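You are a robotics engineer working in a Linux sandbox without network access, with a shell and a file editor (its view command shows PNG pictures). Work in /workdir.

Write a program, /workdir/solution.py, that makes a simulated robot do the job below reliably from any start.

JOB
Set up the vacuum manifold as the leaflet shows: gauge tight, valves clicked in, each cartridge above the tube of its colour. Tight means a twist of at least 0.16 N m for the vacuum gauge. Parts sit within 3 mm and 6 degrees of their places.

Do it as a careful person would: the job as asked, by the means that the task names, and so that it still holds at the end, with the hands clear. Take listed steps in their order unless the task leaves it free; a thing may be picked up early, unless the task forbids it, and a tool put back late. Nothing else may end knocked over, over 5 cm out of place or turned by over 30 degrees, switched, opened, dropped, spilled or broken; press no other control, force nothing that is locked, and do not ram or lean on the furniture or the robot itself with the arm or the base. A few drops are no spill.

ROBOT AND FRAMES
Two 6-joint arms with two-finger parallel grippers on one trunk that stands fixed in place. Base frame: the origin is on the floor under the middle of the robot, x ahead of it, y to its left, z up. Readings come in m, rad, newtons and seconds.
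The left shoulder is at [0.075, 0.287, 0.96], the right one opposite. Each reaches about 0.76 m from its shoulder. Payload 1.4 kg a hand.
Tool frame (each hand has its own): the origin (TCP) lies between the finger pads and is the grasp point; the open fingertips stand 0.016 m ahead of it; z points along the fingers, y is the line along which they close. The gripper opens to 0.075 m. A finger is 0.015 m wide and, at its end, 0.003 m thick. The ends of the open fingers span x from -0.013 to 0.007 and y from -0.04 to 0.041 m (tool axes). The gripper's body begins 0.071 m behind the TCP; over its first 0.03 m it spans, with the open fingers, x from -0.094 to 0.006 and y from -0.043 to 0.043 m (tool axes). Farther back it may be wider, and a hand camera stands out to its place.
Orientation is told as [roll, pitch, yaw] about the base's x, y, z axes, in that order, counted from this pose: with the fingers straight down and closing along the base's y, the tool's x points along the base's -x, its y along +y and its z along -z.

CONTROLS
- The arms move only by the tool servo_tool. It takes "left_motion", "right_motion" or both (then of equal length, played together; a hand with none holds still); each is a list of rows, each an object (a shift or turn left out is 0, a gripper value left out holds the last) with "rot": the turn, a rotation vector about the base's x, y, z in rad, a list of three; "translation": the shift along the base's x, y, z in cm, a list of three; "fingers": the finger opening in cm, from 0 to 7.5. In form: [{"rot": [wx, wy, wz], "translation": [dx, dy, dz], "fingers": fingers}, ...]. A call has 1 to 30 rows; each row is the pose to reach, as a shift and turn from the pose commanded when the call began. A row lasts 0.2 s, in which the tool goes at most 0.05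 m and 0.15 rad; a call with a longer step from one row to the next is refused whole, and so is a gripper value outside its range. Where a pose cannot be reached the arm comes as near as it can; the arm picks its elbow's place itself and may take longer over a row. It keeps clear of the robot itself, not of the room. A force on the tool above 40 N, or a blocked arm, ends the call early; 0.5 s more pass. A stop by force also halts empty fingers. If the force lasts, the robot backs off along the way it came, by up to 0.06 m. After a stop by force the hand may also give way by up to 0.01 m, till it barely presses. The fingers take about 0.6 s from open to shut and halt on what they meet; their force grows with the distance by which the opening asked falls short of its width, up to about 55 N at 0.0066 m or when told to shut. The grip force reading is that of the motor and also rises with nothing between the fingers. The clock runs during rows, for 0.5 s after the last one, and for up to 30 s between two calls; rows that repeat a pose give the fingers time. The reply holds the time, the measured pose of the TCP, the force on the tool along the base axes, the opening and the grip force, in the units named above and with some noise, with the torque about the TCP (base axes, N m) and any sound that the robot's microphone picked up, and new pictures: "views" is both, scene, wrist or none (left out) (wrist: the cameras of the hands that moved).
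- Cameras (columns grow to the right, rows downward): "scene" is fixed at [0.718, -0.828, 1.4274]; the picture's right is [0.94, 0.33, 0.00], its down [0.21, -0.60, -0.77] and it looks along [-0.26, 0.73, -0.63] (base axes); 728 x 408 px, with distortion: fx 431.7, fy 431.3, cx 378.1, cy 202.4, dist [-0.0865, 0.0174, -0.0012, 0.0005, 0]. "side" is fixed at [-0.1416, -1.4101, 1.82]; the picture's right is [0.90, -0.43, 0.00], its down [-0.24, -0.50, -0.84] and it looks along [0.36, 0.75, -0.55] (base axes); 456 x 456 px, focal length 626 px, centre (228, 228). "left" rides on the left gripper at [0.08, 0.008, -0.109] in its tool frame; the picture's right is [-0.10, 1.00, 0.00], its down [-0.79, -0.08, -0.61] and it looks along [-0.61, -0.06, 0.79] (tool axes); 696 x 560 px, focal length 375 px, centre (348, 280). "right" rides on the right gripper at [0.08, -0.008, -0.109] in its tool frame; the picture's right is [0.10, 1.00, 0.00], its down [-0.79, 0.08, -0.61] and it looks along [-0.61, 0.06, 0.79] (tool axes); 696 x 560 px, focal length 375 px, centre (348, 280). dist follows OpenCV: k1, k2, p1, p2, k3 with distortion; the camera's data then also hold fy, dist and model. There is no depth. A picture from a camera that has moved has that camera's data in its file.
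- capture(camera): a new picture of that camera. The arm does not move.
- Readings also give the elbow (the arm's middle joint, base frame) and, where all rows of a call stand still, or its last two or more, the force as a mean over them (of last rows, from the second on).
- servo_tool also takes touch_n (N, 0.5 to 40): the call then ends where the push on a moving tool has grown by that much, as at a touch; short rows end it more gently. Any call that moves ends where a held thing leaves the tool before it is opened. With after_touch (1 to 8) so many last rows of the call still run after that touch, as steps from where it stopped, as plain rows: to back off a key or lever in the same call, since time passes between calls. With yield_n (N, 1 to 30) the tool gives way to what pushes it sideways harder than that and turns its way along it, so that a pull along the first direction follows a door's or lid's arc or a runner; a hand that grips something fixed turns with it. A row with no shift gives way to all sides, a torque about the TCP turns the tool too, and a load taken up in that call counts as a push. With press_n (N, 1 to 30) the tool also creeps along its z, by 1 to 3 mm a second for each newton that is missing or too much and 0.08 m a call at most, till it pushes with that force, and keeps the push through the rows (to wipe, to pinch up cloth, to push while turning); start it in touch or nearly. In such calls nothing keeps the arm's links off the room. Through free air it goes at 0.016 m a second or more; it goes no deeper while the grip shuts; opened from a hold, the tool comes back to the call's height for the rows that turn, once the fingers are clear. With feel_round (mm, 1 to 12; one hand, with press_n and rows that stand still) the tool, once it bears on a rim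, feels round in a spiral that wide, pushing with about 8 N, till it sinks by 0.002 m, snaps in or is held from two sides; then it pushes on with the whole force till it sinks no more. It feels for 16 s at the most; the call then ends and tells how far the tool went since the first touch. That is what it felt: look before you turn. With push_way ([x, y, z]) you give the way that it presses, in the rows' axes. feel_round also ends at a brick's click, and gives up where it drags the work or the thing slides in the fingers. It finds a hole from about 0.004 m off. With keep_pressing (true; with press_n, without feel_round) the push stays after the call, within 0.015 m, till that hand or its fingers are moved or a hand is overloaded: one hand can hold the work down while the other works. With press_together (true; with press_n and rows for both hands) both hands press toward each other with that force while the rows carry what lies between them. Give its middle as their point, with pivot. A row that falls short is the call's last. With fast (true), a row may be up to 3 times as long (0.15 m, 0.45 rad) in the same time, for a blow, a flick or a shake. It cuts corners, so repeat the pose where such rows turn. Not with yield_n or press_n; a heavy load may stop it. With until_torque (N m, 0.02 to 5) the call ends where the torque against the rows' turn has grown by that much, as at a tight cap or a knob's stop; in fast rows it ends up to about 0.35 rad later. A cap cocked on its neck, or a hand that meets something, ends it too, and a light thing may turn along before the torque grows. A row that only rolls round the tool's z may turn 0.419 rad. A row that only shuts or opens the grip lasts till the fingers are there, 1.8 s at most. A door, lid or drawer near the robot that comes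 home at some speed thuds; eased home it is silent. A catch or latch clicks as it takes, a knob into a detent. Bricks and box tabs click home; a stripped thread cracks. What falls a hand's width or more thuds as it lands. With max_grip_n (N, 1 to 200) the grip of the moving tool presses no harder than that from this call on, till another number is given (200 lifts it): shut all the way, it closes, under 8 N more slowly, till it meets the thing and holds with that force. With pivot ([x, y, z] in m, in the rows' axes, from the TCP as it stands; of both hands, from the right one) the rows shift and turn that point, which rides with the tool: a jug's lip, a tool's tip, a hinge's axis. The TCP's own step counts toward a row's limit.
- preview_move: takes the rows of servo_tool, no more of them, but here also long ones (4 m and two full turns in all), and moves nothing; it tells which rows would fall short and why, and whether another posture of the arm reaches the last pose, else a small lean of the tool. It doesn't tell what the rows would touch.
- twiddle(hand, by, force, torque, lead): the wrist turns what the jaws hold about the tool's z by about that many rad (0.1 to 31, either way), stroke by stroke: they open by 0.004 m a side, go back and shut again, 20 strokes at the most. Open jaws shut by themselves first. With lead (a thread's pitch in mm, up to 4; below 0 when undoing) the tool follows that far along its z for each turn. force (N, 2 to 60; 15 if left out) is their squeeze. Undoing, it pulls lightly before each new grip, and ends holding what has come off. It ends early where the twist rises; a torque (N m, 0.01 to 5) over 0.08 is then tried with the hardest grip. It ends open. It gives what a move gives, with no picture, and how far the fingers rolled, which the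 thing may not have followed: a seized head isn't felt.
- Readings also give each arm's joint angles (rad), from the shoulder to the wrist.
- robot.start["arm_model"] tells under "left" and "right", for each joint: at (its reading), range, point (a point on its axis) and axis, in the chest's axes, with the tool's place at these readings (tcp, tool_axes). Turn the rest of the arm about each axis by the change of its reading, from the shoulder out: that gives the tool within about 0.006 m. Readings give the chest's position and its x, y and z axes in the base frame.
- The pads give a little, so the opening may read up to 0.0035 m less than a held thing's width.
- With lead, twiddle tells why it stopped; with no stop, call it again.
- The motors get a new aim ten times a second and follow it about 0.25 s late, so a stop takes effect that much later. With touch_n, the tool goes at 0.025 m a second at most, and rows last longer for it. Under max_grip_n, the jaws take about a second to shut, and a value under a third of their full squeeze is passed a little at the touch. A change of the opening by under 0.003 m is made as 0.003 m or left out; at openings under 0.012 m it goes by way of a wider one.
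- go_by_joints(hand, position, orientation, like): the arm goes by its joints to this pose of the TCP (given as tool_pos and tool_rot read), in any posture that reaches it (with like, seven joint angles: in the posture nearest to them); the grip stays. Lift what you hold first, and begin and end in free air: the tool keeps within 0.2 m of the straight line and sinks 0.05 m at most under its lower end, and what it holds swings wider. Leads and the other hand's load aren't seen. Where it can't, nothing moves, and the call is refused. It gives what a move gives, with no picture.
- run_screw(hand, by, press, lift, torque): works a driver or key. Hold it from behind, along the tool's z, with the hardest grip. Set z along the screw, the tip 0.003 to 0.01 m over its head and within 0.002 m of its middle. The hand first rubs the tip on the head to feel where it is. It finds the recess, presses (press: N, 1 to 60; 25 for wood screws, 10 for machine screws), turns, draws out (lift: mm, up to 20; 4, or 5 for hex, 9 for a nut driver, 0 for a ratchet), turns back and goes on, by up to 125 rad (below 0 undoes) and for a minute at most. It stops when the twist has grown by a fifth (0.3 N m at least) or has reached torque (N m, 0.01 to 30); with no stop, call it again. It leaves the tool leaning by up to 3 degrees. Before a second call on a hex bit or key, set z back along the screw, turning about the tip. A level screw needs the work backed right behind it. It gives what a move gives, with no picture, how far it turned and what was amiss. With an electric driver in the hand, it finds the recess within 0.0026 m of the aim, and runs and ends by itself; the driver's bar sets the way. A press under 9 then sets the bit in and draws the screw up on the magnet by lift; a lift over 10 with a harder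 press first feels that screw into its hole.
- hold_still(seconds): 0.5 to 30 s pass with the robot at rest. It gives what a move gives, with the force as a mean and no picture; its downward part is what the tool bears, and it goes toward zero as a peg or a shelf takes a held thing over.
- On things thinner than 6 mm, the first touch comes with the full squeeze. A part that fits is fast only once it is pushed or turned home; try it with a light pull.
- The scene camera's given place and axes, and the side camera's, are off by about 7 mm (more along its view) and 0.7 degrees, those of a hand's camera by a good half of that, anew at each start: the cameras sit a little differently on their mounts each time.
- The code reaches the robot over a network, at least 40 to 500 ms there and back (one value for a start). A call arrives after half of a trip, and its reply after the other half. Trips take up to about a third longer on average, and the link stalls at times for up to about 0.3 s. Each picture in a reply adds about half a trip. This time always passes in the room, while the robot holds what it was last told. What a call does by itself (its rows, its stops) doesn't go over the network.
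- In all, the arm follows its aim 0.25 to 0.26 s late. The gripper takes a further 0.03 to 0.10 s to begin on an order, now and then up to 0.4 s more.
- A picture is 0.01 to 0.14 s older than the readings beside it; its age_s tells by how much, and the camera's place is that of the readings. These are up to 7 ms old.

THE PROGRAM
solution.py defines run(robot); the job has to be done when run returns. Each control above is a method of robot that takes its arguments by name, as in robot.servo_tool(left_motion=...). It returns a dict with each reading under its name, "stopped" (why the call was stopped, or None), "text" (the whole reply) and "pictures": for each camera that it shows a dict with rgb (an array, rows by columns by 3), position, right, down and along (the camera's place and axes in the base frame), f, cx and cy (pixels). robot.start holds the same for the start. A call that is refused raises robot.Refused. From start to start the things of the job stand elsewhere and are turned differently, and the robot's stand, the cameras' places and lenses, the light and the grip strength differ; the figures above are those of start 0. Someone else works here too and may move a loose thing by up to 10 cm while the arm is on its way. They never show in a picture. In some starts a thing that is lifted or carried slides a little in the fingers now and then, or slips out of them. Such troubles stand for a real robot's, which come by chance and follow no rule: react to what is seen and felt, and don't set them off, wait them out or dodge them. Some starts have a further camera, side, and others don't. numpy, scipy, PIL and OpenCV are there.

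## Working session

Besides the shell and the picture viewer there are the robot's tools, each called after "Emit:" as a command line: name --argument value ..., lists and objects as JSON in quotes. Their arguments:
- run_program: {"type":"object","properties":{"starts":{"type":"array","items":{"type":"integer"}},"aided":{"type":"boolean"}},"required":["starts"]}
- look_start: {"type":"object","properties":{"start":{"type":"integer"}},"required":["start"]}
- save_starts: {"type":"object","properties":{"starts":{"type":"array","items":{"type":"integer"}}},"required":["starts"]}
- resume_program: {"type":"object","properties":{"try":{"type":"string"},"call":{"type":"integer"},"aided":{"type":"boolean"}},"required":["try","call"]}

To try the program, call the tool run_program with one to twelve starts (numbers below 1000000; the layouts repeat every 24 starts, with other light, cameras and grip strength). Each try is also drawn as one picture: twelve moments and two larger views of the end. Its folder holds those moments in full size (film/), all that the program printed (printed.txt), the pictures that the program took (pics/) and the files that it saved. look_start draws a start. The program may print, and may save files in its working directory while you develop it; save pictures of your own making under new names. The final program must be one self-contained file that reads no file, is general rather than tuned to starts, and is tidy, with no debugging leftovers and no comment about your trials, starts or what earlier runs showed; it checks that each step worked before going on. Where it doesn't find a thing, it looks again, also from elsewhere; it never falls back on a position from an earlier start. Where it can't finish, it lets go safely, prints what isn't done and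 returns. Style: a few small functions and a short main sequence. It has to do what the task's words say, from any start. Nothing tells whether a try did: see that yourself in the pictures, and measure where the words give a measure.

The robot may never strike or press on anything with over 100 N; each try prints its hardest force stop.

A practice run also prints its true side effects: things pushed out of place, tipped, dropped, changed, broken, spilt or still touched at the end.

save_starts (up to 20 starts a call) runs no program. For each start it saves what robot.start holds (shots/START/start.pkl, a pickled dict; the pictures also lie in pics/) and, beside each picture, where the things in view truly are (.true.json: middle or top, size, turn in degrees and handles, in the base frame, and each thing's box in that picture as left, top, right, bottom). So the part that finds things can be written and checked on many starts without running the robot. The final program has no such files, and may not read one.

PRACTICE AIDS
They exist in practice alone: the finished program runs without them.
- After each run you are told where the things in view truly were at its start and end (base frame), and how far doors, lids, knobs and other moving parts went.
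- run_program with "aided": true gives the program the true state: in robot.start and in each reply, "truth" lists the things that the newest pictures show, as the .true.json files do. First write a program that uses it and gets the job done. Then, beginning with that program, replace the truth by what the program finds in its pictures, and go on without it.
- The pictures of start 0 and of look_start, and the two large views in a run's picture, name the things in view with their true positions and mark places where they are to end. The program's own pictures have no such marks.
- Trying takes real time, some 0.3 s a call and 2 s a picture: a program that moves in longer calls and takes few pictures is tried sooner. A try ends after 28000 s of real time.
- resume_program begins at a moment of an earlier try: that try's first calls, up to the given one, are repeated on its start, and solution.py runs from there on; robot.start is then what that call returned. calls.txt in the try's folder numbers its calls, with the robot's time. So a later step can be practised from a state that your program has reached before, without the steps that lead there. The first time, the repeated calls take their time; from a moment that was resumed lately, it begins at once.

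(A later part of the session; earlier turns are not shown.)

```bash
cd /workdir; wc -l src/*.py dev/*.py; cat src/a_geometry.py src/b_shapes.py
```

```text
   144 src/a_geometry.py
   114 src/b_shapes.py
    86 src/c_parts.py
   297 src/d_vision.py
    58 src/d_vision2.py
    72 src/d_vision3.py
   141 src/e_arms.py
    73 src/f_room.py
   121 src/g_grasp.py
    97 src/h_bench.py
   196 src/i_handling.py
    18 src/j_job.py
    42 dev/ba.py
    31 dev/base0.py
     6 dev/build.py
  1417 dev/core.py
    11 dev/data.py
     2 dev/ed.py
    33 dev/expA.py
    34 dev/expB.py
    16 dev/expC.py
    36 dev/expD.py
     7 dev/expE.py
    24 dev/fake.py
    68 dev/fit.py
    14 dev/geo1.py
    13 dev/geo2.py
    20 dev/geo3.py
    19 dev/geo4.py
    22 dev/geo5.py
    50 dev/geo6.py
    45 dev/geo7.py
    21 dev/geo8.py
    13 dev/hard.py
    21 dev/hard2.py
    48 dev/harness.py
    15 dev/job.py
    88 dev/k.py
    21 dev/kin0.py
    11 dev/lanes.py
    25 dev/meas.py
    17 dev/mont.py
    17 dev/plans.py
     6 dev/plans0.py
    11 dev/refit.py
    41 dev/sfm.py
    43 dev/shapes0.py
     5 dev/stack.py
    14 dev/stock.py
    10 dev/stock2.py
    58 dev/survey_opt.py
    12 dev/t.py
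    14 dev/t2.py
     8 dev/t3.py
     7 dev/t4.py
     9 dev/t5.py
     9 dev/t6.py
    66 dev/util.py
    12 dev/vw.py
  3949 total
"""Sets up the vacuum manifold with both arms, guided by the hand cameras."""
import itertools
from collections import namedtuple
from functools import cached_property, partial
from operator import itemgetter

import cv2
import numpy as np
from scipy.sparse.csgraph import dijkstra
from scipy.spatial import ConvexHull
from scipy.spatial.distance import cdist
from scipy.spatial.transform import Rotation

MM = 0.001
TABLE = 0.74
UP = np.array([0.0, 0.0, 1.0])
inv, norm = np.linalg.inv, np.linalg.norm


# ---------------------------------------------------------------- poses

def shift(x=0.0, y=0.0, z=0.0):
    T = np.eye(4)
    T[:3, 3] = x, y, z
    return T


def turn(x=0.0, y=0.0, z=0.0):
    T = np.eye(4)
    T[:3, :3] = cv2.Rodrigues(np.array([x, y, z], float))[0]
    return T


def frame(x_axis, z_axis, origin):
    z = unit(z_axis)
    y = unit(np.cross(z, x_axis))
    T = shift(*origin)
    T[:3, :3] = np.column_stack([np.cross(y, z), y, z])
    return T


def unit(v):
    return v / np.maximum(norm(v, axis=-1, keepdims=True), 1e-12)


def apply(T, points):
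    return np.asarray(points) @ T[:3, :3].T + T[:3, 3]


def rotvec(T):
    return Rotation.from_matrix(T[:3, :3]).as_rotvec()


def nudge(six):
    return shift(*six[:3]) @ turn(*six[3:])


def blend(A, B, part):
    origin = A[:3, 3] + part * (B[:3, 3] - A[:3, 3])
    return shift(*origin) @ turn(*part * rotvec(B @ inv(A))) @ shift(*-A[:3, 3]) @ A


def adjoint(T):
    """Turns a small motion (shift, turn) in the axes of T into one in the base frame."""
    R = T[:3, :3]
    return np.block([[R, np.cross(T[:3, 3], R.T).T], [np.zeros((3, 3)), R]])


def heading(v):
    return np.arctan2(v[1], v[0])


# ---------------------------------------------------------------- kinematics

SIGN = {"left": 1, "right": -1}
LOWER = np.array([-2.583, -1.535, 0.30, -1.535, 0.035, -2.059])
UPPER = np.array([3.019, 2.059, 3.054, 1.535, 3.106, 2.059])
STIFFNESS = np.array([80.0, 80.0, 80.0, 10.0, 10.0, 10.0])
UPPER_ARM, FOREARM, WRIST, HAND = 0.264, (0.245, 0.06), 0.074, (0.044, 0.1663)
LINK_MASSES = ((1, 1.4, (0, 0, 0.13)), (2, 1.0, (0.12, 0, 0.055)), (3, 0.45, (0, 0, -0.05)),
               (4, 0.4, (0, 0, -0.02)), (6, 0.75, (-0.035, 0, -0.09)))
DOWN = np.diag([-1.0, 1.0, -1.0, 1.0])


def shoulder(side):
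    return np.array([0.06, 0.3 * SIGN[side], 0.96])


def links(side, q):
    """The frames of the six joints and of the tool."""
    s, half = SIGN[side], np.pi / 2
    steps = (shift(*shoulder(side)) @ turn(z=-s * q[0]), shift(x=0.02) @ turn(y=q[1]),
             shift(z=UPPER_ARM) @ turn(y=q[2] - half), shift(FOREARM[0], 0, FOREARM[1]) @ turn(y=q[3] - half),
             shift(z=-WRIST) @ turn(x=s * (q[4] - half)), turn(z=s * q[5]), shift(-HAND[0], 0, -HAND[1]) @ DOWN)
    return list(itertools.accumulate(steps, np.matmul))


def forward(side, q):
    return links(side, q)[-1]


def inverse(side, T):
    """The joint angles for a tool pose, or None where it is out of reach."""
    s = SIGN[side]
    w = T[:3, 3] - HAND[0] * T[:3, 0] - HAND[1] * T[:3, 2] - shoulder(side)
    M = turn(z=-heading(w)) @ T @ DOWN
    pitch = np.arctan2(M[0, 2], M[2, 2])
    r, z = np.hypot(w[0], w[1]) - 0.02 + WRIST * np.sin(pitch), w[2] + WRIST * np.cos(pitch)
    a, b = UPPER_ARM, np.hypot(*FOREARM)
    cosine = (r * r + z * z - a * a - b * b) / (2 * a * b)
    if abs(cosine) > 1:
        return None
    bend = np.arccos(cosine)
    q2 = np.arctan2(r, z) - np.arctan2(b * np.sin(bend), a + b * cosine)
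    q3 = bend + heading(FOREARM)
    return np.array([-s * heading(w), q2, q3, pitch - q2 - q3 + np.pi,
                     np.pi / 2 - s * np.arcsin(np.clip(M[1, 2], -1, 1)), s * np.arctan2(M[1, 0], M[1, 1])])


def screws(side, q):
    """The motion (shift at the base's origin, turn) that each joint gives; one column a joint."""
    s, frames = SIGN[side], links(side, q)
    local = ((0, 0, -s), (0, 1, 0), (0, 1, 0), (0, 1, 0), (s, 0, 0), (0, 0, s))
    axes = np.array([T[:3, :3] @ axis for T, axis in zip(frames, local)])
    return np.hstack([np.cross([T[:3, 3] for T in frames[:6]], axes), axes]).T


def torques(side, q, force, point):
    return screws(side, q).T @ np.r_[force, np.cross(point, force)]


def gravity(side, q):
    frames, S, load = links(side, q), screws(side, q), np.zeros(6)
    for link, mass, centre in LINK_MASSES:
        x, y, _ = apply(frames[link], centre)
        load[:link + 1] += 9.81 * mass * (S.T @ [0, 0, -1, -y, x, 0])[:link + 1]
    return load


def joint_readings(side, reply):
    """The joint angles of a reply, made finer by the tool's position."""
    q = np.delete(reply[side + "_joint angles"], 2)
    tip, S = forward(side, q)[:3, 3], screws(side, q)
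    return q + np.linalg.lstsq(S[:3] + np.cross(S[3:].T, tip).T, reply[side + "_tool_pos"] - tip, rcond=None)[0]


# ---------------------------------------------------------------- shapes (figures in mm)

class Shape:
    """Convex solids, for hiding and clearance, and the edges that a picture shows of them.

    Each edge has a look: the picture channel that rises towards the edge's inner side.
    """

    def __init__(self, name="", clear=False):
        self.name, self.clear, self.solids, self.lines, self.rounds, self.rings = name, clear, [], [], [], []

    def solid(self, corners, look=None):
        corners = np.array(corners, float) * MM
        hull = ConvexHull(corners)
        planes = np.unique(hull.equations.round(6), axis=0)
        self.solids.append((planes, corners[hull.vertices]))
        on = np.abs(corners @ planes[:, :3].T + planes[:, 3]) < 0.005 * MM
        for i, j in itertools.combinations(hull.vertices if look else (), 2):
            faces = planes[on[i] & on[j], :3]
            if len(faces) == 2 and faces[0] @ faces[1] < 0.97:
                self.lines.append((corners[i], corners[j], faces, look))
        return self

    def box(self, xs, ys, zs, look=None, bevel=0):
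        cuts = ((bevel, 0), (0, bevel)) if bevel else ((0, 0),)
        return self.solid([(x - np.sign(x) * u, y - np.sign(y) * v, z)
                           for x in xs for y in ys for z in zs for u, v in cuts], look)

    def wires(self, xs, ys, zs):
        """The edges of a box of glass."""
        self.lines += [(a, b, np.vstack([np.eye(3), -np.eye(3), faces]), "any")
                       for a, b, faces, _ in Shape().box(xs, ys, zs, "any").lines]
        return self

    def round(self, profile, look=None, at=np.eye(4)):
        """A convex solid of revolution, from its (radius, z) profile."""
        self.solid(apply(at, [(r * MM * np.cos(a), r * MM * np.sin(a), z * MM) for r, z in profile
                              for a in np.arange(12) * np.pi / 6]) / MM)
        if look:
            self.rounds.append((np.array(profile) * MM, at, look))
        return self

    def ring(self, x, y, z, radius, look):
        self.rings.append((np.array([x, y, z]) * MM, radius * MM, look))
        return self

    @cached_property
    def bounds(self):
        corners = np.vstack([corners for _, corners in self.solids])
        return np.array([corners.min(0), corners.max(0)])

    @cached_property
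    def skin(self):
        """Points all over its surface; they lie closer on small solids."""
        patches = []
        for _, corners in self.solids:
            step = np.clip(norm(np.ptp(corners, axis=0)) / 10, 3 * MM, 14 * MM)
            points = np.vstack([corners] + [mesh(corners[face], step / 2) for face in ConvexHull(corners).simplices])
            patches += [corners, points[np.unique((points / step).round(), axis=0, return_index=True)[1]]]
        return np.unique(np.vstack(patches), axis=0)

    def may_hide(self, eye, points):
        rays, middle = points - eye, self.bounds.mean(0) - eye
        along = (rays @ middle / (rays ** 2).sum(1)).clip(0, 1)
        return not self.clear and (norm(rays * along[:, None] - middle, axis=1) < norm(np.ptp(self.bounds, axis=0)) / 2).any()

    def edges(self, eye, step):
        """Yields points, tangents, outward directions and the look of the edges seen from eye."""
        for a, b, faces, look in self.lines:
            facing = faces @ unit(eye - (a + b) / 2)
            if facing.max() > 0.05 and norm(b - a) > step:
                points, out = np.linspace(a, b, 2 * int(norm(b - a) / step) + 1)[1::2], faces.sum(0)
                top = faces[:, 2].argmax()
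                if look != "light":
                    yield points, b - a, out, look if facing.min() < 0 else "any"
                elif faces[top, 2] > 0.4 and facing[top] > 0.05:
                    yield points, b - a, out - (out @ faces[top]) * faces[top], look
        for centre, radius, look in self.rings:
            out = circle(max(10, int(2 * np.pi * radius / step)))
            if unit(eye - centre)[2] > 0.2:
                yield centre + radius * out, np.cross(UP, out), out, look
        for profile, at, look in self.rounds:
            for points, tangents, out in outline(profile, apply(inv(at), eye), step):
                yield apply(at, points), tangents @ at[:3, :3].T, out @ at[:3, :3].T, look


def mesh(triangle, step):
    count = int(norm(np.ptp(triangle, axis=0)) / step) + 1
    return np.array([(i, j, count - i - j) for i in range(count + 1) for j in range(count + 1 - i)]) @ triangle / count


def circle(count):
    angles = np.arange(count) * 2 * np.pi / count
    return np.column_stack([np.cos(angles), np.sin(angles), 0 * angles])


def outline(profile, eye, step):
    """The silhouette of a convex solid of revolution: its flanks and parts of its rims."""
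    slopes = [(0, -1)] + [unit(np.array([z1 - z0, r0 - r1])) for (r0, z0), (r1, z1) in zip(profile, profile[1:])] + [(0, 1)]
    for (r0, z0), (r1, z1), (nr, nz) in zip(profile, profile[1:], slopes[1:]):
        cosine = (r0 - nz / nr * (eye[2] - z0)) / max(np.hypot(eye[0], eye[1]), 1e-9)
        for way in (1, -1) if abs(cosine) < 1 else ():
            angle = heading(eye) + way * np.arccos(cosine)
            out = np.array([np.cos(angle), np.sin(angle), 0])
            a, b = r0 * out + z0 * UP, r1 * out + z1 * UP
            yield np.linspace(a, b, 2 * max(1, int(norm(b - a) / step)) + 1)[1::2], b - a, nr * out + nz * UP
    for (r, z), below, above in zip(profile, slopes, slopes[1:]):
        out = circle(max(10, int(2 * np.pi * r / step)))
        points = r * out + z * UP
        one, other = (nr * out + nz * UP for nr, nz in (below, above))
        rim = ((eye - points) * one).sum(1) * ((eye - points) * other).sum(1) < 0
        yield points[rim], np.cross(UP, out)[rim], (one + other)[rim]
```

```bash
cd /workdir; cat src/c_parts.py src/d_vision.py
```

```text
def finger(s):
    pad = [(x, s * y, z) for x, y, z in ((6, 0, 16), (6, 2.2, 16), (-4, 0, 16), (-4, 2.2, 16), (6.5, 0.6, -15),
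                                         (6.5, 7.5, -15), (-28, 0.6, -15), (-28, 7.5, -15))]
    middle = [(x, s * y, z) for x, y, z in ((6.5, 0.6, -15), (6.5, 7.5, -15), (-28, 0.6, -15), (-28, 7.5, -15),
                                            (7, 2, -42), (7, 21, -42), (-56, 2, -42), (-56, 21, -42))]
    root = [(x, s * y, z) for x, y, z in ((7, 2, -42), (7, 21, -42), (-56, 2, -42), (-56, 21, -42), (7, 2, -56), (7, 25, -56),
                                          (-94, 2, -54), (-94, 25, -54), (7, 2, -71), (7, 25, -71), (-94, 2, -71), (-94, 25, -71))]
    return Shape().solid(pad, "dark").solid(middle).solid(root)


FINGERS = {s: finger(s) for s in (1, -1)}
PALM = Shape().box((-94, 7), (-43, 43), (-92, -62))
LINKS = {6: Shape().box((-97, 9), (-46, 46), (-95, -60)).round([(34, -198), (34, -92)], at=shift(-44 * MM))
         .solid([(x, y, z) for x, z in ((88, -97), (104, -119), (83, -135), (67, -114)) for y in (-30, 30)])
         .box((-15, 75), (-13, 13), (-125, -109)),
         3: Shape().box((-45, 58), (-40, 40), (-112, 36)).box((30, 92), (-32, 32), (-106, -42)), 2: Shape().box((-40, 245), (-42, 42), (-10, 95))}
MOUNTS = {side: frame(np.array([-0.0975 * s, 0.9952, 0]), np.array([-0.6087, -0.0597 * s, 0.7912]), (0.08, 0.008 * s, -0.109))
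          for side, s in SIGN.items()}
COLOURS = ("red", "yellow", "green", "blue", "purple")
PLACES = np.arange(-60, 61, 30)


def tank_shape():
    tank, nozzle = Shape("tank", clear=True), shift(z=41.7 * MM) @ turn(y=np.pi / 2)
    tank.box((-130, 130), (-47.5, 47.5), (0, 11)).box((-116, -43), (-47.7, -47.5), (16, 31), "yellow")
    tank.wires((-130, 130), (-47.5, 47.5), (5, 109)).wires((-122, 122), (-39.5, 39.5), (11, 109))
    for s in (1, -1):
        tank.box((-130, 130), (s * 39.5, s * 47.5), (0, 109)).box((s * 122, s * 130), (-47.5, 47.5), (0, 109))
        tank.ring(s * 116.2, 33.6, 3, 9.4, "dark").ring(s * 116.2, -33.6, 3, 9.4, "dark")
    return tank.round([(10.8, 130), (10.8, 142)], "red", nozzle).round([(3.7, 142), (3.7, 160)], "red", nozzle)


def rack_shape():
    rack = Shape("rack").box((-120.5, 120.5), (-38, 38), (0, 3.6), "light", bevel=6)
    rack.box((-90, 90), (-16, 16), (46, 52), "any").box((-85, 85), (-15, 15), (3.6, 10), "any")
    rack.box((90, 100), (-16, 16), (3.6, 92), "any").box((-100, -90), (-16, 16), (3.6, 92), "any")
    for x in PLACES:
        rack.ring(x, 0, 52, 8.3, "any")
    return rack


def cover_shape():
    cover, stud = Shape("cover").box((-135, 135), (-52.5, 52.5), (26, 34), "light"), shift(110 * MM)
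    cover.box((-80, 80), (-13, 13), (34, 51), "any").box((-120, 120), (-37.5, 37.5), (0, 26))
    for x in PLACES:
        cover.ring(x, 0, 51, 2.55, "dark")
    return cover.round([(7.9, 34), (7.9, 42)], "yellow", stud).round([(3.9, 42), (3.9, 50.5)], "yellow", stud)


def stand_shape():
    stand = Shape("stand").box((-105, 105), (-75, 75), (0, 20), "any", bevel=2)
    for x, y in STAND_HOLES:
        stand.ring(x, y, 20, 2.5, "dark")
    return stand


def tube_shape(colour):
    return Shape(colour + " tube").round([(3, 0), (6, 2.5), (7.9, 7), (8, 78)], colour)


def cartridge_shape(colour):
    cartridge = Shape(colour + " cartridge").round([(1, 0), (2.2, 1.5), (2.3, 10)], colour)
    cartridge.round([(5.5, 10.3), (7, 14.6)], colour).round([(7, 14.6), (7, 30.6)], "light")
    return cartridge.round([(7, 30.6), (7, 71)], colour).round([(9, 71), (9, 73)], colour)


def leaflet_shape():
    sheet = Shape("leaflet").solid([(x, y, z) for x, z in ((0, 0), (175, 300), (240, 0)) for y in (-211, 211)])
    face, foot, slope = np.array([-0.87, 0, 0.5]), np.array([0, 211, 3]) * MM, np.array([50, 0, 87]) * MM
    sheet.lines.append((foot, foot * (1, -1, 1), np.array([face, -UP]), "light"))
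    for corner in foot, foot * (1, -1, 1):
        sheet.lines.append((corner, corner + slope, np.array([face, 0.3 * unit(corner) - face]), "light"))
    return sheet


STAND_HOLES = list(itertools.product(range(-80, 81, 40), (-52, 52)))
TANK, RACK, COVER, STAND, LEAFLET = tank_shape(), rack_shape(), cover_shape(), stand_shape(), leaflet_shape()
TUBES, CARTRIDGES = [tube_shape(c) for c in COLOURS], [cartridge_shape(c) for c in COLOURS]
VALVE = Shape("valve").round([(1, 0), (2.2, 1.5), (2.35, 9)], "dark").round([(6.8, 9.1), (6.8, 31)], "dark")
SLIM = [*TUBES, *CARTRIDGES, VALVE]
GAUGE = (Shape("gauge").round([(8.4, 0), (8.4, 14)], "yellow").round([(17.8, 14), (17.8, 29)], "dark")
         .ring(0, 0, 30, 16.3, "light"))
KIT = [COVER, RACK, TANK, STAND, LEAFLET, GAUGE, *TUBES, *CARTRIDGES, *[VALVE] * 5]
SLOTS = [shift(x * MM, 0, 4 * MM) for x in range(-80, 81, 40)]


# ---------------------------------------------------------------- pictures

HUES = {"red": (0.82, -0.40, -0.42), "yellow": (0.55, 0.24, -0.79), "green": (-0.50, 0.81, -0.31),
        "blue": (-0.62, -0.15, 0.77), "purple": (0.20, -0.78, 0.58)}
STAND_DOUBT = np.array([1e-4, 1e-4, 0.01, 0.02, 0.02, 1e-4])
MOUNT_DOUBT = np.r_[0.003, 0.003, 0.006, [0.006] * 3]
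OFFSET_DOUBT = np.array([0.04, 0.02, 0.02, 0.08, 0.04, 0.04])
SAG_DOUBT = np.array([0.003, 0.001, 0.002, 0.008, 0.008, 0.008])
PLAY_DOUBT = np.full(6, 0.002)
RESIDUE_DOUBT = np.full(6, 0.0012)


class Calibration:
    """How the robot truly stands against its readings: its lean, the cameras' mounts, the joints' errors."""

    doubt = np.r_[STAND_DOUBT, np.tile(np.r_[MOUNT_DOUBT, OFFSET_DOUBT, SAG_DOUBT, PLAY_DOUBT], 2)]
    first = {"left": 6, "right": 30}

    def __init__(self):
        self.values = np.zeros(len(self.doubt))

    def stand(self):
        return nudge(self.values[:6])

    def mount(self, side):
        return MOUNTS[side] @ nudge(self.values[self.first[side]:][:6])

    def error(self, side, terms):
        return terms @ self.values[self.first[side] + 6:][:18]


def error_terms(side, q, play):
    return np.hstack([np.eye(6), np.diag(gravity(side, q)), np.diag(play)])


class View:
    """A hand camera's picture with the arm's joint readings."""

    def __init__(self, calibration, side, picture, q, play, gap):
        self.calibration, self.side, self.gap = calibration, side, gap
        self.rgb, self.f = cv2.GaussianBlur(balanced(np.asarray(picture["rgb"])), (0, 0), 0.6), picture["f"]
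        self.centre = np.array([picture["cx"], picture["cy"]]) - 0.5
        self.q, self.terms, self.residue, self.blockers = q, error_terms(side, q, play), np.zeros(6), []
        self.fingers = [Thing(FINGERS[s], shift(y=s * gap / 2), FIXED, holder=self) for s in (1, -1)]
        self.update()

    def update(self):
        self.joints = self.q + self.calibration.error(self.side, self.terms) + self.residue
        self.pose = self.calibration.stand() @ forward(self.side, self.joints)
        self.camera = self.pose @ self.calibration.mount(self.side)

    def project(self, points):
        p = apply(inv(self.camera), points)
        return p[..., :2] / np.maximum(p[..., 2:], 0.01) * self.f + self.centre

    def rays(self, pixels):
        return unit(np.column_stack([(pixels - self.centre) / self.f, np.ones(len(pixels))]) @ self.camera[:3, :3].T)

    def shows(self, points, others=(), held=False):
        """Which of the points are in the picture, and hidden by neither the hand nor the other things."""
        pixels = self.project(points)
        shown = ((pixels > 3) & (pixels < np.array(self.rgb.shape[1::-1]) - 4)).all(-1)
        if not held:
            shown[shown] = self.free[tuple(pixels[shown].astype(int).T[::-1])] > 0
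        for other in [*others, *self.blockers, *self.fingers * held]:
            shown[shown] = ~other.hides(self.camera[:3, 3], points[shown])
        return shown

    def sample(self, pixels):
        x, y = np.moveaxis(pixels.astype(np.float32), -1, 0)
        return cv2.remap(self.rgb, x, y, cv2.INTER_LINEAR, borderMode=cv2.BORDER_REPLICATE).astype(np.float32)

    def beside(self, things, above=0.0):
        """The mask of where the things' solids that rise above a height are not."""
        mask = np.ones(self.rgb.shape[:2], np.uint8)
        for thing in things:
            for corners in (apply(thing.pose, corners) for _, corners in thing.shape.solids if not thing.shape.clear):
                if corners[:, 2].max() > above and apply(inv(self.camera), corners)[:, 2].max() > 0:
                    cv2.fillConvexPoly(mask, cv2.convexHull(self.project(corners).astype(np.int32)), 0)
        return mask

    @cached_property
    def free(self):
        """Where the hand itself doesn't hide the scene."""
        return cv2.erode(self.beside(self.fingers + [Thing(PALM, self.pose)]), np.ones((9, 9), np.uint8))


def channel(rgb, look):
    r, g, b = cv2.split(rgb)
    if look in HUES:
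        along, across = (cv2.transform(rgb, np.array([way])) for way in (HUES[look], unit(np.cross(HUES[look], [1, 1, 1]))))
        return np.maximum(along - 1.1 * np.abs(across), 0)
    return cv2.min(cv2.min(r, g), b) - 2 * cv2.max(cv2.max(r, g), b) if look == "dark" else (r + g + b) / 3


def balanced(rgb):
    """The picture without its colour cast: most of what is bright in it is grey or white."""
    pixels = rgb[::4, ::4].reshape(-1, 3) + 1.0
    grey = pixels.mean(1, keepdims=True)
    cast = np.median((pixels / grey)[grey[:, 0] >= np.percentile(grey, 60)], axis=0)
    return cv2.transform(rgb, np.diag(1 / cast))


# ---------------------------------------------------------------- fitting shapes to pictures

FIXED = np.full(6, 1e-6)
UPRIGHT = np.array([0.02, 0.02, 0.0002, 0.001, 0.001, 0.2])
UNSURE = np.array([0.02, 0.02, 0.01, 0.02, 0.02, 0.2])
SEATED = np.array([0.001, 0.001, 0.001, 0.02, 0.02, 0.01])
KNOWN = np.array([0.001, 0.001, 0.0002, 0.001, 0.001, 0.004])
LOOSE = np.array([0.01, 0.01, 0.01, 0.15, 0.15, 0.15])


class Thing:
    """A shape with its pose: in the base frame, or in that of the tool or thing that holds it."""

    def __init__(self, shape, local, doubt=UPRIGHT, holder=None):
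        self.shape, self.local, self.doubt, self.holder = shape, local, doubt, holder
        self.match = self.seen = 0

    @property
    def pose(self):
        return self.holder.pose @ self.local if self.holder else self.local

    @property
    def centre(self):
        return apply(self.pose, self.shape.bounds.mean(0))

    def distance(self, points, reach=0.05):
        """How far the points are from its solids, up to reach; below zero inside."""
        points, distances = apply(inv(self.pose), points), np.full(len(points), reach)
        near = ((points > self.shape.bounds[0] - reach) & (points < self.shape.bounds[1] + reach)).all(1)
        for planes, _ in self.shape.solids if near.any() else ():
            distances[near] = np.minimum(distances[near], (planes[:, :3] @ points[near].T + planes[:, 3:]).max(0))
        return distances

    def rate(self, matches, looks):
        """Notes how much of its edges the pictures bear out; each look counts about alike."""
        counts = {look: np.sum(looks == look) for look in set(looks)}
        weights = np.array([1 / (counts[look] + 0.03 * len(looks)) for look in looks])
        self.seen, self.match = len(looks), weights @ matches / max(weights.sum(), 1e-9)

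    def hides(self, eye, points):
        back = inv(self.pose)
        eye, points = apply(back, eye), apply(back, points)
        hidden = np.zeros(len(points), bool)
        for planes, _ in self.shape.solids if self.shape.may_hide(eye, points) else ():
            start = points @ planes[:, :3].T + planes[:, 3] + 0.15 * MM
            rate = (eye - points) @ planes[:, :3].T
            cross = -start / np.where(np.abs(rate) < 1e-9, 1e-9, rate)
            hidden |= np.where(rate < 0, cross, 0).max(1).clip(0) < np.where(rate >= 0, cross, 1).min(1).clip(max=1)
        return hidden


def visible_edges(view, thing, others):
    """Points on the thing's edges that the view shows, their inward normals in the picture, their looks."""
    T, eye = thing.pose, view.camera[:3, 3]
    step = 3.5 * norm(T[:3, 3] - eye) / view.f
    parts = [(np.hstack(np.broadcast_arrays(p, t, o)), [look] * len(p))
             for p, t, o, look in thing.shape.edges(apply(inv(T), eye), step)]
    rows = np.vstack([np.zeros((0, 9))] + [p[0] for p in parts])
    looks = np.array([look for p in parts for look in p[1]], str)
    points = apply(T, rows[:, :3])
    pixels = view.project(points)
    along, out = (view.project(points + 1e-4 * unit(rows[:, k:k + 3]) @ T[:3, :3].T) - pixels for k in (3, 6))
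    normals = unit(along[:, ::-1] * [1, -1])
    normals *= -np.sign((normals * out).sum(1))[:, None]
    keep = view.shows(points, {thing, *others}, thing.holder is view)
    return points[keep], normals[keep], looks[keep]


def edge_offsets(view, points, normals, looks, reach):
    """How far along its normal the picture shows each edge, and how distinct it is (0 to 1)."""
    steps = np.arange(-np.ceil(reach) - 2, np.ceil(reach) + 2.1, 0.5)
    offsets, strengths = np.zeros(len(points)), np.zeros(len(points))
    for look in set(looks):
        k = looks == look
        line = view.project(points[k])[:, None] + normals[k, None] * steps[:, None]
        aside = normals[k, None, ::-1] * [1, -1]
        rgb = sum(view.sample(line + d * aside) for d in (-1, 0, 1)) / 3
        values, level = channel(rgb, look), channel(rgb, "light")[:, 2:-2] + 20
        slope = (values[:, 3:-1] - values[:, 1:-3]) / np.sqrt(level * 100)
        slope = np.abs(slope) if look == "any" else slope
        peaks = (slope[:, 1:-1] >= slope[:, :-2]) & (slope[:, 1:-1] > slope[:, 2:])
        merit = peaks * np.minimum(slope[:, 1:-1], 0.25) * np.exp(-(steps[3:-3] / (reach + 0.5)) ** 2)
        best, row = merit.argmax(1), np.arange(k.sum())
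        a, b, c = (slope[row, best + i] for i in range(3))
        offsets[k] = steps[3:-3][best] + 0.25 * np.clip((c - a) / np.maximum(2 * b - a - c, 1e-6), -1, 1)
        strengths[k] = (merit.max(1) > 0) * np.clip((b - 0.015) / 0.04, 0, 1)
    return offsets, strengths


def edge_equations(view, thing, others, reach):
    """Equations for the thing's motion against the camera: rows, misses (px), weights and matches."""
    points, normals, looks = visible_edges(view, thing, others)
    if thing.shape.clear:
        apart = cv2.erode(view.beside(others), None, iterations=int(reach) + 3)
        keep = (looks != "any") | (apart[tuple(view.project(points).astype(int).T[::-1])] > 0)
        points, normals, looks = points[keep], normals[keep], looks[keep]
    offsets, strengths = edge_offsets(view, points, normals, looks, reach)
    p = apply(inv(view.camera), points)
    slope = np.column_stack([normals, -(normals * p[:, :2]).sum(1) / p[:, 2]]) * view.f / p[:, 2:]
    slope = slope @ view.camera[:3, :3].T
    weights = strengths * np.where(looks == "any", 0.4, 1) * min(1, 150 / max(len(points), 1))
    return np.hstack([slope, np.cross(points, slope)]), offsets, weights, strengths * (np.abs(offsets) < 1.3), looks


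def link_equations(one, other, pixels, other_pixels):
    """The same for features that two views share: their rays have to meet."""
    a, b = one.rays(pixels), other.rays(other_pixels)
    base, across = other.camera[:3, 3] - one.camera[:3, 3], np.cross(a, b)
    depth = ((np.cross(base, b) * across).sum(1) / (across ** 2).sum(1).clip(1e-6)).clip(0.15, 2)
    slope = unit(across) * one.f / depth[:, None] / 1.5
    points = one.camera[:3, 3] + a * depth[:, None]
    return np.hstack([slope, np.cross(points, slope)]), slope @ base, np.full(len(a), min(1, 30 / len(a)))


def adjust(views, things, reaches=(6, 4, 3, 2, 1.5, 1.5), others=(), shared=(), calibrate=False, slack=1.0):
    """Fits the things' poses, the views' residues and, if asked, the arms' calibrations to the pictures."""
    calibrations = [views[0].calibration] if calibrate else []
    doubts = ([(c, c.doubt) for c in calibrations] + [(v, RESIDUE_DOUBT * slack) for v in views]
              + [(t, t.doubt) for t in things])
    ends = np.cumsum([len(doubt) for _, doubt in doubts])
    span = {owner: slice(end - len(doubt), end) for (owner, doubt), end in zip(doubts, ends)}
    prior = 1 / np.concatenate([doubt for _, doubt in doubts]) ** 2
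    x = np.concatenate([c.values for c in calibrations] + [v.residue for v in views] + [np.zeros(6 * len(things))])
    pivots = {t: np.eye(4) if isinstance(t.holder, View) else shift(*apply(t.local, t.shape.bounds.mean(0))) for t in things}
    guesses = {thing: inv(pivots[thing]) @ thing.local for thing in things}

    def motion(owner, camera=False):
        """How the tool or camera of a view, or a thing, moves with the unknowns."""
        M = np.zeros((6, len(x)))
        if isinstance(owner, Thing):
            M = motion(owner.holder) if owner.holder in span or isinstance(owner.holder, Thing) else M
            if owner in span:
                M[:, span[owner]] = adjoint(owner.pose @ inv(owner.local) @ pivots[owner])
            return M
        M[:, span[owner]] = S = adjoint(owner.calibration.stand()) @ screws(owner.side, owner.joints)
        if calibrate:
            first = Calibration.first[owner.side]
            M[:, :6], M[:, first:first + 24] = np.eye(6), np.hstack([adjoint(owner.camera) * camera, S @ owner.terms])
        return M

    for reach in reaches:
        cameras = {view: motion(view, True) for view in views}
        blocks = [(cameras[a] - cameras[b], *link_equations(a, b, *pixels)) for a, b, *pixels in shared]
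        for thing in things:
            found = {view: edge_equations(view, thing, [*things, *others], reach) for view in views}
            blocks += [(motion(thing) - cameras[view], *equations[:3]) for view, equations in found.items()]
            thing.rate(*(np.concatenate([equations[k] for equations in found.values()]) for k in (3, 4)))
        for view in views if calibrate else ():
            blocks += [(motion(finger) - cameras[view], *edge_equations(view, finger, (), 2 * reach)[:3])
                       for finger in view.fingers]
        step = robust_step(blocks, prior, x, 0.2 + 0.25 * reach)
        x = x + step
        for calibration in calibrations:
            calibration.values = x[span[calibration]]
        for view in views:
            view.residue = x[span[view]]
            view.update()
        for thing in things:
            thing.local = pivots[thing] @ nudge(x[span[thing]]) @ guesses[thing]


def robust_step(blocks, prior, x, spread):
    step = np.zeros(len(x))
    for width in (3 * spread, 1.7 * spread, spread, spread):
        H, g = np.diag(prior), -prior * x
        for M, rows, misses, weights in blocks:
            w = weights / (1 + ((misses - rows @ (M @ step)) / width) ** 2) ** 1.5 / (2 * spread) ** 2
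            H += M.T @ ((rows.T * w) @ rows) @ M
            g += M.T @ (rows.T @ (w * misses))
        step = np.linalg.solve(H, g)
    return step


def shared_features(views):
    """Pairs of views with the pixels of the features that both show."""
    sift, found, pairs = cv2.SIFT_create(1500, contrastThreshold=0.015), [], []
    for view in views:
        keys, codes = sift.detectAndCompute(cv2.cvtColor(view.rgb, cv2.COLOR_RGB2GRAY), cv2.erode(view.free, np.ones((25, 25))))
        if len(keys) > 20:
            found.append((view, np.array([key.pt for key in keys]) - 0.25, np.sqrt(codes / codes.sum(1, keepdims=True))))
    for (one, here, codes), (other, there, other_codes) in itertools.combinations(found, 2):
        distance = np.sqrt(np.maximum(2 - 2 * codes @ other_codes.T, 0))
        best, (first, second) = distance.argmin(1), np.partition(distance, 1, axis=1)[:, :2].T
        good = (first < 0.8 * second) & (distance.argmin(0)[best] == np.arange(len(best)))
        a, b = here[good], there[best[good]]
        near = np.abs(link_equations(one, other, a, b)[1]) < 50 if len(a) else []
        if np.sum(near) >= 12:
            a, b = a[near], b[near]
            _, good = cv2.findEssentialMat(a, b, one.f, tuple(one.centre), cv2.RANSAC, 0.99, 1.0, 200)
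            if good is not None and good.sum() >= 10:
                pairs.append((one, other, a[good.ravel() > 0], b[good.ravel() > 0]))
    return pairs
```

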